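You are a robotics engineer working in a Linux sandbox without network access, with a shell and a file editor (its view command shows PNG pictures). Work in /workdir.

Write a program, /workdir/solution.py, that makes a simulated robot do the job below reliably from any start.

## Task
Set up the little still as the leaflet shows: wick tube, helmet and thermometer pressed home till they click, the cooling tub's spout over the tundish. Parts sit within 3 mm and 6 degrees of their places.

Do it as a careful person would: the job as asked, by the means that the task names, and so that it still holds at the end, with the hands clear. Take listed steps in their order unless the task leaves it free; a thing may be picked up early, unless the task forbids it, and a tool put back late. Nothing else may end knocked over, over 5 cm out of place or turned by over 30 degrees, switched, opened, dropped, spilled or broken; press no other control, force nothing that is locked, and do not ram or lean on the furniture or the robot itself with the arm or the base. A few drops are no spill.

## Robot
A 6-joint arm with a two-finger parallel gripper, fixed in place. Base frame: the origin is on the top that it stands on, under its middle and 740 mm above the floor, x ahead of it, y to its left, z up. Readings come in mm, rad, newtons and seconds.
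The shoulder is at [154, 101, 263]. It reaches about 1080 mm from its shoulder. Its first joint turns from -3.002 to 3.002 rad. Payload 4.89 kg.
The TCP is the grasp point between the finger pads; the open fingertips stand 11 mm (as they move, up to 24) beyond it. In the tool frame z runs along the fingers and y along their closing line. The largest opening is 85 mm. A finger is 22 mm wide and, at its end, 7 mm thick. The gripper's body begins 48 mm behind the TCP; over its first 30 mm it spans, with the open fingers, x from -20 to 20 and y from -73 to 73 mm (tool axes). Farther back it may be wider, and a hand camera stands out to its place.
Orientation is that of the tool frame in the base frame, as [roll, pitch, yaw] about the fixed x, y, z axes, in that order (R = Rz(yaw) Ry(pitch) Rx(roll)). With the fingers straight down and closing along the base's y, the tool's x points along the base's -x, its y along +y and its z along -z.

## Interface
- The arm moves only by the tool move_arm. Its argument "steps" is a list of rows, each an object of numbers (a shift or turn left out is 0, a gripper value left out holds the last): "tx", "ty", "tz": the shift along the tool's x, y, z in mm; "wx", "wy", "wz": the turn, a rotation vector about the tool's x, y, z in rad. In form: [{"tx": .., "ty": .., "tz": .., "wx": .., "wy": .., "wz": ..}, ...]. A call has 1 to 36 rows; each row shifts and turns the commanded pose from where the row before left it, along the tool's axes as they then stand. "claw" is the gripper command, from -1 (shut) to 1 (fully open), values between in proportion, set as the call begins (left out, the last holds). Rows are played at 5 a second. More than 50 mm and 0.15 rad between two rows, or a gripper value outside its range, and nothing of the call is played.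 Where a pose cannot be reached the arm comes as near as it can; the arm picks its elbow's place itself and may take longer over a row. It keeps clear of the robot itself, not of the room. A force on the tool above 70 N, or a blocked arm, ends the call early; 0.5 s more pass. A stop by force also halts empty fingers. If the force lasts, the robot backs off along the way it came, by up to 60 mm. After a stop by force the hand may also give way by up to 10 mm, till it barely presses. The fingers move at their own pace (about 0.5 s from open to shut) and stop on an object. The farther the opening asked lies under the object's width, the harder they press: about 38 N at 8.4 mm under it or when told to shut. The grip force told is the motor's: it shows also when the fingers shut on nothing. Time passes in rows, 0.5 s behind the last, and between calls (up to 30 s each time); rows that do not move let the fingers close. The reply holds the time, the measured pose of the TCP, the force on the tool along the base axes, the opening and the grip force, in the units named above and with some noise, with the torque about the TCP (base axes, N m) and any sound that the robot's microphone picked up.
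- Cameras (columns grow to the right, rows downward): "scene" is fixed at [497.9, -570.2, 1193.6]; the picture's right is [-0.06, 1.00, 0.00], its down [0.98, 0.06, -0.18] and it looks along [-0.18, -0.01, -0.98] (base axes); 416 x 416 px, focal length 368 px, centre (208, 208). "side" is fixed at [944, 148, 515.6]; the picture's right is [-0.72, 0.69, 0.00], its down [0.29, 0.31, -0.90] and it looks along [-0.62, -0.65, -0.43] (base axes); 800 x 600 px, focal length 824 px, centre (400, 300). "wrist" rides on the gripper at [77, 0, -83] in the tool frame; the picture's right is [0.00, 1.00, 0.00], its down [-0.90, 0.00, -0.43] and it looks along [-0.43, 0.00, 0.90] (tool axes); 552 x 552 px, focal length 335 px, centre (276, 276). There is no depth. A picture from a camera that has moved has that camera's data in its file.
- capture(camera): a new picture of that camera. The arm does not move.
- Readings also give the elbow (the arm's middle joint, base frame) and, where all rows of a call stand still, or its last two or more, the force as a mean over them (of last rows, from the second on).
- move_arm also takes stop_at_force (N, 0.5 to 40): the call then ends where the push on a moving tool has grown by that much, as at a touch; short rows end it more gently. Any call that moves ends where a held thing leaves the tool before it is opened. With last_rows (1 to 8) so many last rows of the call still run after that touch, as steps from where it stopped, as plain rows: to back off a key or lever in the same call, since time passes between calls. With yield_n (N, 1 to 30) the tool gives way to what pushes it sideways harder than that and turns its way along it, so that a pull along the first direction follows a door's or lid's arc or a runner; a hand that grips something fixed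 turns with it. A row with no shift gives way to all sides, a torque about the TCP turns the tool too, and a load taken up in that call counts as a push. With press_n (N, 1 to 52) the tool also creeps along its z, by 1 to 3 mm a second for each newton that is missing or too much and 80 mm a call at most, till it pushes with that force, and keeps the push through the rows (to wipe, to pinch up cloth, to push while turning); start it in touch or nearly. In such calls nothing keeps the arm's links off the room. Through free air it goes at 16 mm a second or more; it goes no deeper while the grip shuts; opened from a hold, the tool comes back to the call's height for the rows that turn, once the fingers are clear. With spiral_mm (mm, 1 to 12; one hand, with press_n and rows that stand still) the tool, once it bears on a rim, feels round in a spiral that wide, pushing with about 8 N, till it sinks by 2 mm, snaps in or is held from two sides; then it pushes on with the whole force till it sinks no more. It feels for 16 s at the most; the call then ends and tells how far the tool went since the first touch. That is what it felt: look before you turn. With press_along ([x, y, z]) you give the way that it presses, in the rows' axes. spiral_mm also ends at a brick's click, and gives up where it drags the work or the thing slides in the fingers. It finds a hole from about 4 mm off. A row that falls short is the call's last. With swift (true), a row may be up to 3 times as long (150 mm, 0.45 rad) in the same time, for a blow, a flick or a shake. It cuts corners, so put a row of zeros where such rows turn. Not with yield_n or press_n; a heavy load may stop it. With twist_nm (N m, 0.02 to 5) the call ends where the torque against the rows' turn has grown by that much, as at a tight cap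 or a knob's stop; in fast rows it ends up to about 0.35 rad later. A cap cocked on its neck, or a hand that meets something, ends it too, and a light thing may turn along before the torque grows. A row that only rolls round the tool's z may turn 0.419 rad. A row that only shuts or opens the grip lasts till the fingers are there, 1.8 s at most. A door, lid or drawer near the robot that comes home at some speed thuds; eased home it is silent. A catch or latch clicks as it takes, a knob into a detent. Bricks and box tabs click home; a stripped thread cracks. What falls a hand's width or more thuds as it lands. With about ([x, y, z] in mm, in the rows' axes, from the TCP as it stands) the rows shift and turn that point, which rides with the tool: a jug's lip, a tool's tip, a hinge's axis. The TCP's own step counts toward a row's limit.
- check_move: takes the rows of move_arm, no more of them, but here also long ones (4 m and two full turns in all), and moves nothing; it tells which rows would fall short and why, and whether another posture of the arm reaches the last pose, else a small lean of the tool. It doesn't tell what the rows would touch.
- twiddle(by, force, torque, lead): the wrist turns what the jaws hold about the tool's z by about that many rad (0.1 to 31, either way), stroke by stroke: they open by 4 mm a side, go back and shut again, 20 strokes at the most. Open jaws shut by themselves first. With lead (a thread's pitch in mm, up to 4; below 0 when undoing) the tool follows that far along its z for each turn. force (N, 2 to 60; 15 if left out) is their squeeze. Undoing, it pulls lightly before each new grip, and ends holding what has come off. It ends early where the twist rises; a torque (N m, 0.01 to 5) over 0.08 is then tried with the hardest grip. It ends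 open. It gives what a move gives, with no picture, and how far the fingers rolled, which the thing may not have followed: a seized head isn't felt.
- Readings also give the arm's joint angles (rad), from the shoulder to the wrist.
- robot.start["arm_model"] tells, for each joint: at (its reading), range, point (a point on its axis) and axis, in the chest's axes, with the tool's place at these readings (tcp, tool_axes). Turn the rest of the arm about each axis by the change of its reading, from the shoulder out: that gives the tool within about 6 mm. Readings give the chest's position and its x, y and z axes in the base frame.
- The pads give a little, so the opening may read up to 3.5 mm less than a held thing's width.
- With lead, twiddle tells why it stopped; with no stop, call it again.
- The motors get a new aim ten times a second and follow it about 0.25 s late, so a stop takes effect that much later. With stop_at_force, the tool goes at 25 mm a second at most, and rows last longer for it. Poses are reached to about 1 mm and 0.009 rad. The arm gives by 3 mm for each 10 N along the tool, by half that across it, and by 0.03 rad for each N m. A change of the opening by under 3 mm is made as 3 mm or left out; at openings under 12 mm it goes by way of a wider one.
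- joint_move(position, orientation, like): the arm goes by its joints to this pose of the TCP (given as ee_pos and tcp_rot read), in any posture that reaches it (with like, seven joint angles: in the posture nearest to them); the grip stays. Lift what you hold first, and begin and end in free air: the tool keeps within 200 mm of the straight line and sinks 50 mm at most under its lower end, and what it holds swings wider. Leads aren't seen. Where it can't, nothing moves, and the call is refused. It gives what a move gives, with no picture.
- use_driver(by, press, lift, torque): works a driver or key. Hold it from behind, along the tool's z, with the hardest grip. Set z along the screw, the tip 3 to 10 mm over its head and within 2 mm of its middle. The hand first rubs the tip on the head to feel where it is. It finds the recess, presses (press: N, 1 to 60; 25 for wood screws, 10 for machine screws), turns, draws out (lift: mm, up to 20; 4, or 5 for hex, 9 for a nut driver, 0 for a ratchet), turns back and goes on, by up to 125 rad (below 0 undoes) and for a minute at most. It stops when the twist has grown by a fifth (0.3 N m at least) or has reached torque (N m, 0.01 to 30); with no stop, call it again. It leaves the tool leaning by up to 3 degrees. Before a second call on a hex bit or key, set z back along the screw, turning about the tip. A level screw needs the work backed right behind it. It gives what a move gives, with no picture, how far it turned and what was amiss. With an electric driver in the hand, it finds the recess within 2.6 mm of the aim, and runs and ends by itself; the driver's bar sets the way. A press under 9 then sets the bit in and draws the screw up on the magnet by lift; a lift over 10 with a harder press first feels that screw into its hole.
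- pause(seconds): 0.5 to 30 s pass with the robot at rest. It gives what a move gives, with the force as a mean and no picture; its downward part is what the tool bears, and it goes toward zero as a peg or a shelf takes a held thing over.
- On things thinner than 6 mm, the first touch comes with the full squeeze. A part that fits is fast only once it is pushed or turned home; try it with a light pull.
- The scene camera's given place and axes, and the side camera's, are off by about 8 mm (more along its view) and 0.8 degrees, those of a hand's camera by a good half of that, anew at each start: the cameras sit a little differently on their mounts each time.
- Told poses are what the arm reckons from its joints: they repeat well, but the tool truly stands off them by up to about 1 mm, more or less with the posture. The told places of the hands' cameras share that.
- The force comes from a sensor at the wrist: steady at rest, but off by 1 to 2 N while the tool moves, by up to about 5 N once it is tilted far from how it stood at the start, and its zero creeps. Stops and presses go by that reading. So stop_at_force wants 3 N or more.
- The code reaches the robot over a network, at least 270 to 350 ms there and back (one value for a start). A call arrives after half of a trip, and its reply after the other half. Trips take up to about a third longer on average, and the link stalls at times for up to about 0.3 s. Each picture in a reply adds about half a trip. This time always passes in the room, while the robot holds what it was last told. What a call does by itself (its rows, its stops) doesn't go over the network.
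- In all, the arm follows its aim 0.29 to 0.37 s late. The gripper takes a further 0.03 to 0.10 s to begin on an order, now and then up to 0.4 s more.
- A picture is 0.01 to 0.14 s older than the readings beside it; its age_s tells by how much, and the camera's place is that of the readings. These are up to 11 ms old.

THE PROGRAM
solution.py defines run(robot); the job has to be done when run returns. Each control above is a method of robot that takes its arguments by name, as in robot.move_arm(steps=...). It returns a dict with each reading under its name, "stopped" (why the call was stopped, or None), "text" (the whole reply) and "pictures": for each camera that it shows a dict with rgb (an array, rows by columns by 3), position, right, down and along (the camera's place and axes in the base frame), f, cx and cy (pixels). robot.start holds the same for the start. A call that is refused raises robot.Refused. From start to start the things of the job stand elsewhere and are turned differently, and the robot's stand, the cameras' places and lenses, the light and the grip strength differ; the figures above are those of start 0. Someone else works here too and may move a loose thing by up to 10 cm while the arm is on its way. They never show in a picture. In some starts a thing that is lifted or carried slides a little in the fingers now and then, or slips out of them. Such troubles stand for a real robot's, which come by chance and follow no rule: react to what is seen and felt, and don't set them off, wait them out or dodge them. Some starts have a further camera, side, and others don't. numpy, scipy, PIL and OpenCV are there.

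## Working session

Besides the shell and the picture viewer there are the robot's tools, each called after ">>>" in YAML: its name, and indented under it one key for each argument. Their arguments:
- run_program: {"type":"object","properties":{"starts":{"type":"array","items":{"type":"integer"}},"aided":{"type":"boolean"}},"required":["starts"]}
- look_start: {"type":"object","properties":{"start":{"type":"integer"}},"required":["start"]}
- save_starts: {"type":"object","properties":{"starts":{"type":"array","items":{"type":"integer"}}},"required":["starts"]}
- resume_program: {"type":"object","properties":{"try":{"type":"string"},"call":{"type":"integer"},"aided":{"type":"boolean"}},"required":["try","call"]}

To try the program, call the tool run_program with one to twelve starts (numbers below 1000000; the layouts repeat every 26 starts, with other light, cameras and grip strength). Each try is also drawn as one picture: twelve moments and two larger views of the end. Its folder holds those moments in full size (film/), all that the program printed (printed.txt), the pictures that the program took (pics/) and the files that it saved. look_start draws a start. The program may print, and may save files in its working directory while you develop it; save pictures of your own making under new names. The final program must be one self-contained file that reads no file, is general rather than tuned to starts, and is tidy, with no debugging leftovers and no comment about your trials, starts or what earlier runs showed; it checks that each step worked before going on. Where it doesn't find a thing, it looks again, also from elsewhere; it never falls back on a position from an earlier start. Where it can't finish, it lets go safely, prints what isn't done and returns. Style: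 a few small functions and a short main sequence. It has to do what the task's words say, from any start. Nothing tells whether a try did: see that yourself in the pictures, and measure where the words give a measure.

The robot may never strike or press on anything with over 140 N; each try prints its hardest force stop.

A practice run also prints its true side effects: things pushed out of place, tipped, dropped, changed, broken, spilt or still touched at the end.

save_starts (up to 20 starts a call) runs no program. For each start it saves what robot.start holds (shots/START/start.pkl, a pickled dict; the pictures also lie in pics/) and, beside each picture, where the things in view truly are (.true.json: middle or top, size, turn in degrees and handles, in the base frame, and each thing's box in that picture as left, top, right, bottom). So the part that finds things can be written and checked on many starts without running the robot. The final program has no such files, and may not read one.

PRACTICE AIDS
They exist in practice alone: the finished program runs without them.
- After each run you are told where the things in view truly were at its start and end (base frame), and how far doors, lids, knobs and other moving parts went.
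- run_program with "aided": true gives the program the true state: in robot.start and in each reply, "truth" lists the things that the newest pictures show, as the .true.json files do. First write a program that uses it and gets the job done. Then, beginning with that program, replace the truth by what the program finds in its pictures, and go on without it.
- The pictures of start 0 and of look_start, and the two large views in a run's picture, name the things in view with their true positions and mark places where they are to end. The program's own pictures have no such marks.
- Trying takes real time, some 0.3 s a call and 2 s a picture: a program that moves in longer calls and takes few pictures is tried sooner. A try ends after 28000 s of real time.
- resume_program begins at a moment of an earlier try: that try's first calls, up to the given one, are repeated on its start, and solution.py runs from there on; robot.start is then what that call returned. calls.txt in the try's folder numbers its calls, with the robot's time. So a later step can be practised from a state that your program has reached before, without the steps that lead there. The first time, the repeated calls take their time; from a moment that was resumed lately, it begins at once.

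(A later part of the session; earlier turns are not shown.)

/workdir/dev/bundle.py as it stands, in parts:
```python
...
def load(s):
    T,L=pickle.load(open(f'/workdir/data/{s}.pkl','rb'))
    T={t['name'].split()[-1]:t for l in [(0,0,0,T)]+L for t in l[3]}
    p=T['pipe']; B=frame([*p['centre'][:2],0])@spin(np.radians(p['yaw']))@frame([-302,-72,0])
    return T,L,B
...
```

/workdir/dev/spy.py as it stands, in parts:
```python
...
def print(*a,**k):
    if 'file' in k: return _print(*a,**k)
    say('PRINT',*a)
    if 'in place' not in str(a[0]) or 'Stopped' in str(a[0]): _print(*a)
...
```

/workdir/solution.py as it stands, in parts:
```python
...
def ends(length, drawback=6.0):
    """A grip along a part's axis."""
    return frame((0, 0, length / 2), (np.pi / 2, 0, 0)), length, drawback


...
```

>>> run_program:
  starts: [6018,6020,6025,6028,6029,6036]

```text
start 6018: the program ran to its end; ended at 1397 s after 585 calls; force stops 0; side effects: none; picture: runs/056_start6018/film.png
truly, at the start (base frame, mm): spirit burner middle [338.0, -748.0, 16.0], turned -43.0 degrees; iron trivet middle [252.0, -856.0, 35.0], turned -80.0 degrees; copper boiler middle [461.0, -668.0, 36.0], turned -118.0 degrees; mash sieve middle [157.0, -445.0, 16.0], turned -18.0 degrees; sample flask middle [479.0, -409.0, 22.0], turned -160.0 degrees; enamel tundish middle [170.0, -325.0, 16.0], turned 64.0 degrees; cooling tub middle [424.0, -166.0, 34.0], turned -55.0 degrees; copper worm middle [390.0, -322.0, 42.0], turned -75.0 degrees; swan neck pipe middle [229.0, -201.0, 53.0], turned 90.0 degrees; copper helmet middle [399.0, -837.0, 35.0], turned -84.0 degrees; still thermometer middle [478.0, -272.0, 12.0], turned 162.0 degrees
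truly, at the end (base frame, mm): spirit burner middle [290.0, -580.0, 32.0], turned -43.0 degrees; iron trivet middle [289.0, -579.0, 51.0], turned -150.0 degrees; copper boiler middle [289.0, -579.0, 116.0], turned -134.0 degrees; mash sieve middle [290.0, -579.0, 149.0], turned 12.0 degrees; sample flask middle [349.0, -419.0, 38.0], turned 139.0 degrees; enamel tundish middle [349.0, -420.0, 62.0], turned -177.0 degrees; cooling tub middle [307.0, -419.0, 126.0], turned 90.0 degrees; copper worm middle [289.0, -418.0, 138.0], turned -45.0 degrees; swan neck pipe middle [289.0, -500.0, 206.0], turned 90.0 degrees; copper helmet middle [289.0, -579.0, 177.0], turned -82.0 degrees; still thermometer middle [289.0, -579.0, 252.0], turned 131.0 degrees
burner: in place
wick tube: in place
trivet: in place
boiler: in place
sieve: in place
helmet: in place
flask: something has been moved
flask: in place
tundish: in place
tub: in place
worm: in place
swan neck: in place
thermometer: in place

start 6020: the program ran to its end; ended at 1334 s after 567 calls; force stops 0; side effects: none; picture: runs/056_start6020/film.png
truly, at the start (base frame, mm): spirit burner middle [387.0, -760.0, 16.0], turned 61.0 degrees; iron trivet middle [383.0, -885.0, 35.0], turned 31.0 degrees; copper boiler middle [393.0, -609.0, 36.0], turned -100.0 degrees; mash sieve middle [515.0, -753.0, 16.0], turned -175.0 degrees; sample flask middle [431.0, -280.0, 22.0], turned 83.0 degrees; enamel tundish middle [279.0, -245.0, 16.0], turned 118.0 degrees; cooling tub middle [404.0, -176.0, 34.0], turned -165.0 degrees; copper worm middle [383.0, 22.0, 20.0], turned -97.0 degrees; swan neck pipe middle [229.0, -101.0, 53.0], turned 90.0 degrees; brass wick tube middle [201.0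, -371.0, 10.0], turned 0.0 degrees; copper helmet middle [261.0, -650.0, 35.0], turned -72.0 degrees; still thermometer middle [308.0, -68.0, 20.0], turned 64.0 degrees
truly, at the end (base frame, mm): spirit burner middle [290.0, -480.0, 32.0], turned 32.0 degrees; iron trivet middle [290.0, -480.0, 51.0], turned -30.0 degrees; copper boiler middle [290.0, -481.0, 116.0], turned -99.0 degrees; mash sieve middle [290.0, -481.0, 149.0], turned 172.0 degrees; sample flask middle [349.0, -321.0, 38.0], turned 127.0 degrees; enamel tundish middle [349.0, -321.0, 62.0], turned 42.0 degrees; cooling tub middle [307.0, -320.0, 126.0], turned 90.0 degrees; copper worm middle [291.0, -321.0, 138.0], turned 142.0 degrees; swan neck pipe middle [291.0, -403.0, 207.0], turned 90.0 degrees; brass wick tube middle [290.0, -480.0, 52.0], turned 30.0 degrees; copper helmet middle [290.0, -481.0, 177.0], turned -61.0 degrees; still thermometer middle [290.0, -482.0, 252.0], turned -55.0 degrees
burner: in place
wick tube: in place
trivet: in place
boiler: in place
sieve: in place
helmet: in place
flask: in place
tundish: in place
tub: in place
worm: in place
swan neck: in place
thermometer: in place

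start 6025: the program ran to its end; ended at 1590 s after 645 calls; force stops 0; side effects: none; picture: runs/056_start6025/film.png
truly, at the start (base frame, mm): spirit burner middle [12.0, 561.0, 16.0], turned 148.0 degrees; iron trivet middle [147.0, 940.0, 35.0], turned 174.0 degrees; copper boiler middle [196.0, 797.0, 36.0], turned 61.0 degrees; mash sieve middle [-6.0, 671.0, 16.0], turned 84.0 degrees; sample flask middle [69.0, 293.0, 22.0], turned 120.0 degrees; enamel tundish middle [259.0, 576.0, 16.0], turned 172.0 degrees; cooling tub middle [4.0, 394.0, 34.0], turned -142.0 degrees; copper worm middle [-34.0, 290.0, 42.0], turned -28.0 degrees; swan neck pipe middle [220.0, 251.0, 53.0], turned -90.0 degrees; brass wick tube middle [268.0, 473.0, 10.0], turned -170.0 degrees; copper helmet middle [70.0, 816.0, 35.0], turned 57.0 degrees; still thermometer middle [176.0, 231.0, 20.0], turned -76.0 degrees
truly, at the end (base frame, mm): spirit burner middle [161.0, 630.0, 32.0], turned 148.0 degrees; iron trivet middle [161.0, 630.0, 51.0], turned 30.0 degrees; copper boiler middle [160.0, 630.0, 116.0], turned 61.0 degrees; mash sieve middle [159.0, 630.0, 149.0], turned 68.0 degrees; sample flask middle [101.0, 470.0, 38.0], turned 179.0 degrees; enamel tundish middle [101.0, 470.0, 62.0], turned 9.0 degrees; cooling tub middle [143.0, 469.0, 126.0], turned -90.0 degrees; copper worm middle [160.0, 469.0, 138.0], turned 14.0 degrees; swan neck pipe middle [160.0, 550.0, 206.0], turned -90.0 degrees; brass wick tube middle [161.0, 630.0, 52.0], turned -96.0 degrees; copper helmet middle [160.0, 630.0, 177.0], turned 57.0 degrees; still thermometer middle [159.0, 630.0, 252.0], turned -151.0 degrees
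burner: in place
wick tube: something has been moved
wick tube: in place
trivet: in place
boiler: in place
sieve: in place
helmet: in place
flask: in place
tundish: in place
tub: in place
worm: in place
swan neck: in place
thermometer: in place

start 6028: the program ran to its end; ended at 1463 s after 608 calls; force stops 0; side effects: none; picture: runs/056_start6028/film.png
truly, at the start (base frame, mm): spirit burner middle [442.0, -588.0, 16.0], turned -71.0 degrees; iron trivet middle [255.0, -909.0, 35.0], turned -1.0 degrees; copper boiler middle [240.0, -738.0, 36.0], turned 66.0 degrees; mash sieve middle [439.0, -421.0, 16.0], turned -23.0 degrees; sample flask middle [279.0, -3.0, 22.0], turned 62.0 degrees; enamel tundish middle [393.0, -289.0, 16.0], turned -178.0 degrees; cooling tub middle [459.0, -200.0, 34.0], turned 27.0 degrees; copper worm middle [174.0, -415.0, 20.0], turned -93.0 degrees; swan neck pipe middle [229.0, -201.0, 53.0], turned 90.0 degrees; brass wick tube middle [384.0, -239.0, 10.0], turned -128.0 degrees; copper helmet middle [372.0, -826.0, 35.0], turned -140.0 degrees; still thermometer middle [525.0, -513.0, 12.0], turned -157.0 degrees
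truly, at the end (base frame, mm): spirit burner middle [289.0, -580.0, 32.0], turned -85.0 degrees; iron trivet middle [290.0, -579.0, 51.0], turned -30.0 degrees; copper boiler middle [289.0, -579.0, 116.0], turned 67.0 degrees; mash sieve middle [289.0, -579.0, 149.0], turned -24.0 degrees; sample flask middle [350.0, -420.0, 38.0], turned 33.0 degrees; enamel tundish middle [350.0, -420.0, 62.0], turned -179.0 degrees; cooling tub middle [306.0, -419.0, 126.0], turned 90.0 degrees; copper worm middle [289.0, -418.0, 138.0], turned -138.0 degrees; swan neck pipe middle [289.0, -500.0, 206.0], turned 90.0 degrees; brass wick tube middle [289.0, -580.0, 52.0], turned -127.0 degrees; copper helmet middle [289.0, -579.0, 177.0], turned -140.0 degrees; still thermometer middle [290.0, -579.0, 252.0], turned -172.0 degrees
burner: in place
wick tube: in place
trivet: in place
boiler: something has been moved
boiler: in place
sieve: in place
helmet: in place
flask: in place
tundish: in place
tub: in place
worm: in place
swan neck: in place
thermometer: in place

start 6029: the program ran to its end; ended at 1477 s after 630 calls; force stops 0; side effects: none; picture: runs/056_start6029/film.png
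truly, at the start (base frame, mm): spirit burner middle [441.0, -755.0, 16.0], turned 95.0 degrees; iron trivet middle [274.0, -919.0, 35.0], turned 42.0 degrees; copper boiler middle [229.0, -692.0, 36.0], turned 46.0 degrees; mash sieve middle [496.0, -451.0, 16.0], turned 126.0 degrees; sample flask middle [499.0, -351.0, 22.0], turned 63.0 degrees; enamel tundish middle [285.0, -96.0, 24.0], turned -123.0 degrees; cooling tub middle [430.0, -211.0, 34.0], turned -53.0 degrees; copper worm middle [137.0, -344.0, 42.0], turned 8.0 degrees; swan neck pipe middle [230.0, -151.0, 53.0], turned 90.0 degrees; brass wick tube middle [194.0, -317.0, 10.0], turned -110.0 degrees; copper helmet middle [515.0, -556.0, 35.0], turned -154.0 degrees; still thermometer middle [182.0, -397.0, 12.0], turned -98.0 degrees; leaflet middle [17.0, -735.0, 133.0], turned 93.0 degrees
truly, at the end (base frame, mm): spirit burner middle [290.0, -530.0, 32.0], turned 80.0 degrees; iron trivet middle [290.0, -529.0, 51.0], turned -30.0 degrees; copper boiler middle [290.0, -529.0, 116.0], turned 61.0 degrees; mash sieve middle [290.0, -528.0, 149.0], turned 113.0 degrees; sample flask middle [350.0, -371.0, 38.0], turned 48.0 degrees; enamel tundish middle [350.0, -371.0, 62.0], turned -109.0 degrees; cooling tub middle [308.0, -369.0, 126.0], turned 90.0 degrees; copper worm middle [291.0, -368.0, 138.0], turned 37.0 degrees; swan neck pipe middle [290.0, -449.0, 207.0], turned 90.0 degrees; brass wick tube middle [290.0, -530.0, 52.0], turned -81.0 degrees; copper helmet middle [290.0, -529.0, 177.0], turned 175.0 degrees; still thermometer middle [290.0, -528.0, 252.0], turned -148.0 degrees
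burner: in place
wick tube: in place
trivet: in place
boiler: in place
sieve: in place
helmet: in place
flask: in place
tundish: in place
tub: in place
worm: in place
swan neck: in place
thermometer: in place

start 6036: the program ran to its end; ended at 4041 s after 1469 calls; force stops 0; side effects: none; picture: runs/056_start6036/film.png
truly, at the start (base frame, mm): spirit burner middle [487.0, -757.0, 16.0], turned 10.0 degrees; iron trivet middle [375.0, -822.0, 35.0], turned -11.0 degrees; copper boiler middle [234.0, -859.0, 36.0], turned -73.0 degrees; mash sieve middle [407.0, -480.0, 16.0], turned 111.0 degrees; sample flask middle [456.0, -267.0, 22.0], turned -1.0 degrees; enamel tundish middle [433.0, -368.0, 16.0], turned -139.0 degrees; cooling tub middle [407.0, -39.0, 34.0], turned 154.0 degrees; copper worm middle [360.0, -303.0, 20.0], turned -171.0 degrees; swan neck pipe middle [229.0, -201.0, 53.0], turned 90.0 degrees; brass wick tube middle [480.0, -537.0, 10.0], turned 96.0 degrees; copper helmet middle [469.0, -609.0, 35.0], turned -14.0 degrees; still thermometer middle [382.0, -277.0, 9.0], turned -163.0 degrees
truly, at the end (base frame, mm): spirit burner middle [289.0, -580.0, 32.0], turned -5.0 degrees; iron trivet middle [290.0, -580.0, 51.0], turned -30.0 degrees; copper boiler middle [290.0, -579.0, 116.0], turned -63.0 degrees; mash sieve middle [291.0, -580.0, 149.0], turned 150.0 degrees; sample flask middle [349.0, -421.0, 38.0], turned -15.0 degrees; enamel tundish middle [349.0, -421.0, 62.0], turned -140.0 degrees; cooling tub middle [307.0, -419.0, 126.0], turned 90.0 degrees; copper worm middle [291.0, -418.0, 138.0], turned 117.0 degrees; swan neck pipe middle [291.0, -500.0, 206.0], turned 90.0 degrees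; brass wick tube middle [289.0, -580.0, 52.0], turned 83.0 degrees; copper helmet middle [290.0, -579.0, 177.0], turned -32.0 degrees; still thermometer middle [-133.0, -456.0, 12.0], turned 61.0 degrees
burner: in place
wick tube: in place
trivet: in place
boiler: in place
sieve: in place
helmet: in place
flask: in place
tundish: in place
tub: in place
worm: the jaws did not take it
worm: in place
swan neck: in place
thermometer: it does not sit right
swan neck: it has been knocked out of place
worm: it has been knocked out of place
worm: in place
swan neck: something has been moved
swan neck: in place
Stopped, as the thermometer is nowhere in sight. Not done: thermometer.
```

```bash
cd /workdir; cmp solution.py dev/solution_054.py && echo same; cat dev/seep.py; wc -l runs/056_start6036/calls.txt; ls runs/056_start6036/pics | wc -l; ls runs/056_start6036/pics | head -8
```

```text
same
# seep.py run first last every cols size : sheet of a plain run's pictures
exec(open('/workdir/dev/bundle.py').read())
r,a,b,e,cols,size=sys.argv[1],*map(int,sys.argv[2:7])
fs=sorted((int(f.split('/')[-1].split('_')[0]),f) for f in glob.glob(f'/workdir/runs/{r}/pics/*_wrist.png'))
fs=[(n,f) for n,f in fs if a<=n<=b][::e]; print([n for n,_ in fs])
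sheet('see',[label(cv2.resize(cv2.imread(f),(size,size),interpolation=cv2.INTER_AREA),f'#{n}') for n,f in fs[:40]],cols)
1469 runs/056_start6036/calls.txt
788
000_scene.json
000_scene.png
000_side.json
000_side.png
000_wrist.json
000_wrist.png
004_wrist.json
004_wrist.png
```

View /workdir/runs/056_start6036/film.png

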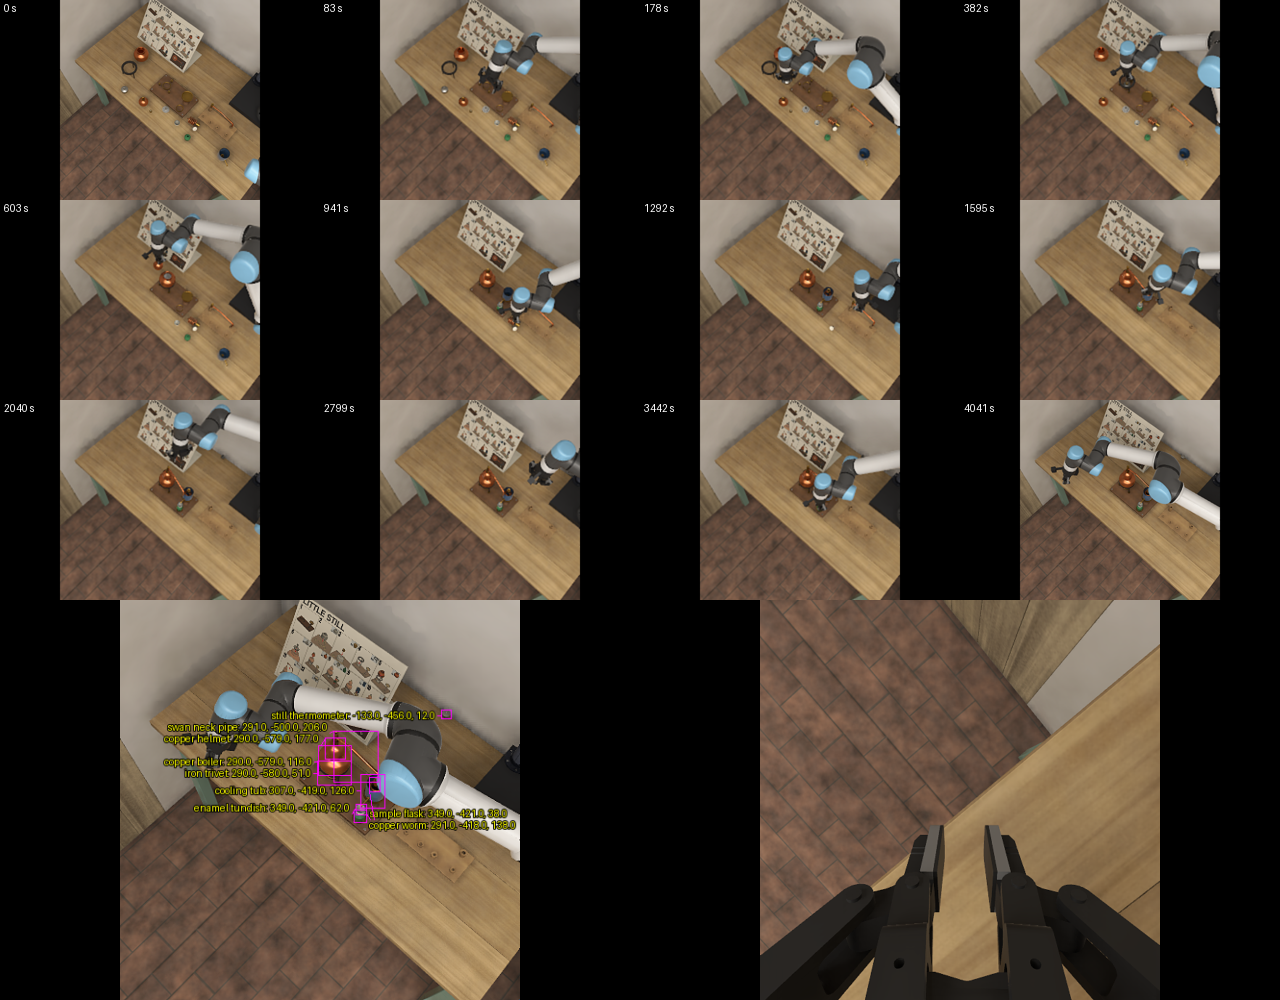

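```bash
cd /workdir && export OMP_NUM_THREADS=1 OPENBLAS_NUM_THREADS=1; python - <<'E'
import glob,json,numpy as np
for f in sorted(glob.glob('runs/056_start6036/pics/*_wrist.json'),key=lambda f:int(f.split('/')[-1].split('_')[0])):
    n=int(f.split('/')[-1].split('_')[0])
    if 570<n<720: print(n,np.round(json.load(open(f))['position']).astype(int).tolist(),end='; ')
E
echo; timeout 100 python dev/seep.py 056_start6036 590 700 1 7 236
```

```text
575 [143, -504, 227]; 578 [241, -339, 335]; 582 [229, -184, 258]; 588 [228, -168, 195]; 594 [229, -168, 196]; 598 [419, -298, 208]; 600 [374, -439, 246]; 602 [301, -454, 386]; 604 [289, -466, 386]; 606 [288, -467, 386]; 618 [290, -484, 411]; 620 [211, -564, 421]; 624 [352, -347, 162]; 629 [442, -239, 162]; 633 [332, -239, 162]; 638 [376, -279, 196]; 644 [352, -280, 134]; 650 [352, -278, 134]; 654 [168, -220, 187]; 656 [93, -291, 134]; 658 [130, -408, 104]; 660 [161, -448, 213]; 662 [232, -476, 343]; 664 [232, -476, 338]; 666 [231, -476, 337]; 668 [233, -483, 337]; 692 [215, -447, 361]; 696 [236, -620, 396]; 700 [124, -637, 244]; 705 [451, -516, 244]; 709 [420, -689, 243]; 713 [365, -566, 421]; 715 [271, -400, 421]; 717 [272, -327, 336]; 
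[594, 598, 600, 602, 604, 606, 618, 620, 624, 629, 633, 638, 644, 650, 654, 656, 658, 660, 662, 664, 666, 668, 692, 696, 700]
```

View /workdir/view/see.png

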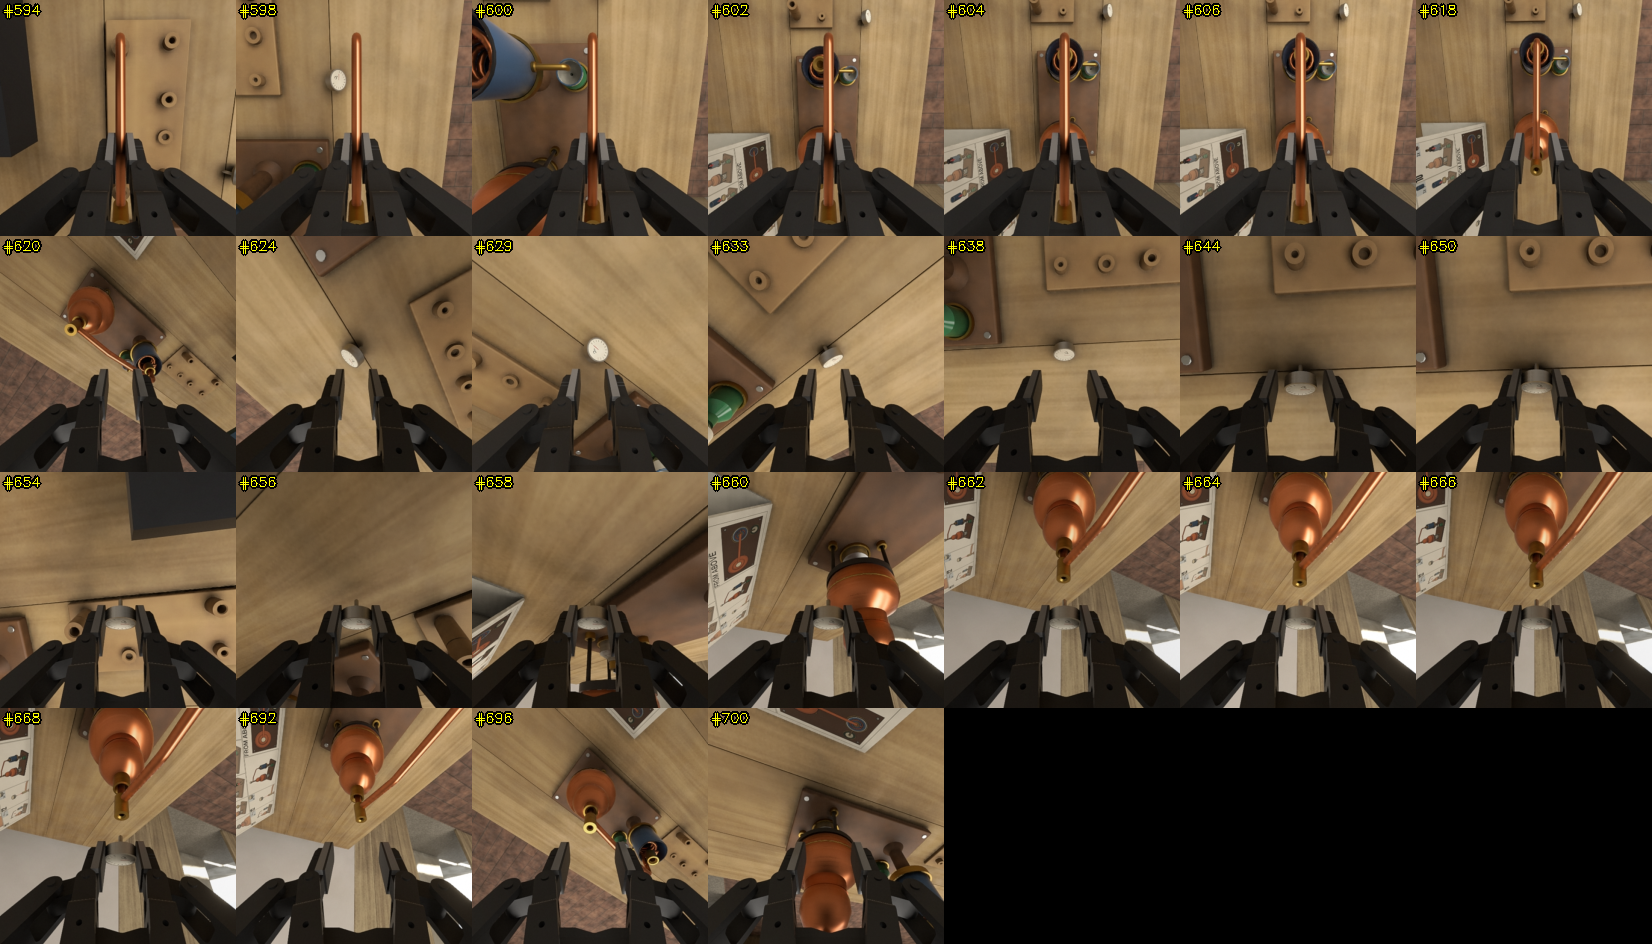

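```bash
cd /workdir && export OMP_NUM_THREADS=1; python - <<'E'
import glob,cv2,numpy as np
ims=[]
for d in sorted(glob.glob('runs/05[56]_start*')):
    if d.endswith('6036'): continue
    fs=sorted(glob.glob(d+'/pics/*_wrist.png'),key=lambda f:int(f.split('/')[-1].split('_')[0]))
    im=cv2.resize(cv2.imread(fs[-1]),(400,400),interpolation=cv2.INTER_AREA); cv2.putText(im,d[-4:],(5,22),0,0.7,(0,255,255),2); ims.append(im)
ims+=[np.zeros_like(ims[0])]*(12-len(ims))
cv2.imwrite('view/ends.png',np.vstack([np.hstack(ims[i:i+4]) for i in (0,4,8)]))
E
cmp solution.py runs/056_start6029/solution.py && cmp solution.py runs/055_start6012/solution.py && echo "delivered file = tried file"; grep -c "open(\|pickle\|truth" solution.py
```

```text
delivered file = tried file
0
```

View /workdir/view/ends.png

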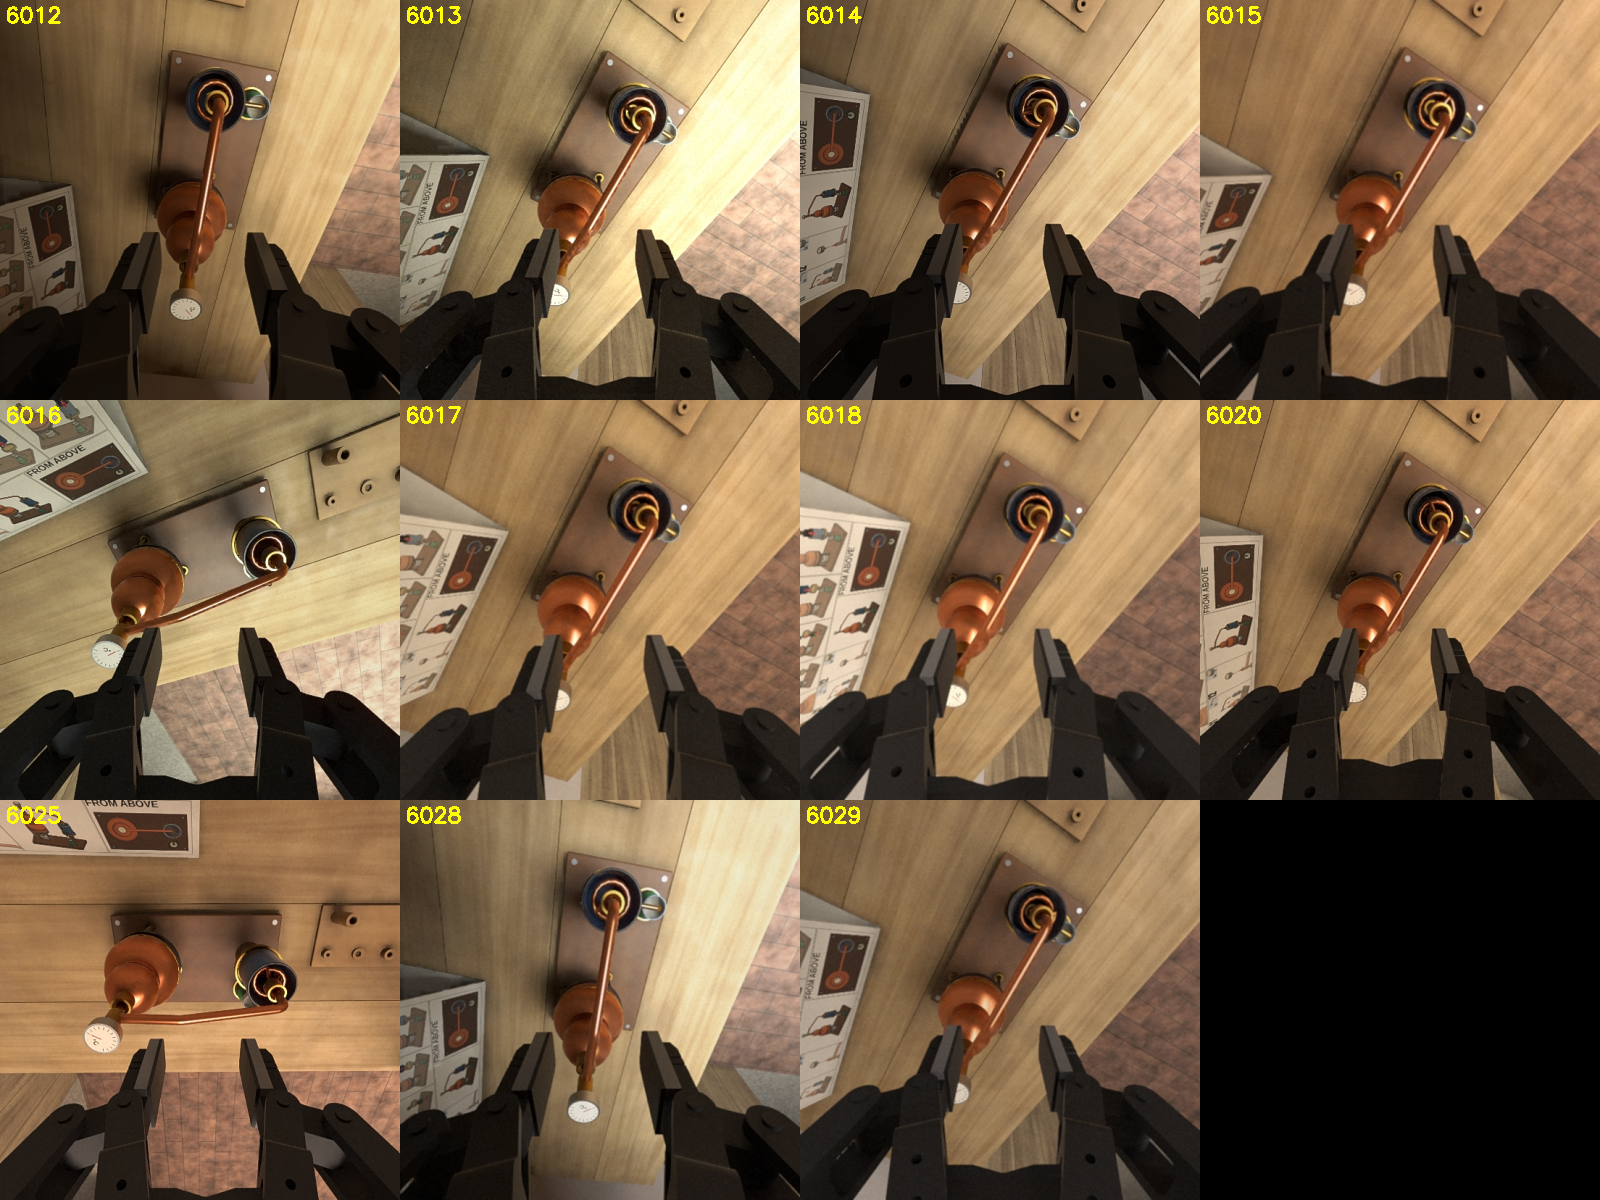

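```bash
cd /workdir && cmp solution.py dev/solution_054.py && echo identical && python3 -m py_compile solution.py && echo compiles && wc -l solution.py && grep -nE "open\(|pickle|truth|imwrite|\.save\(" solution.py | head
```

```text
identical
compiles
2337 solution.py
```

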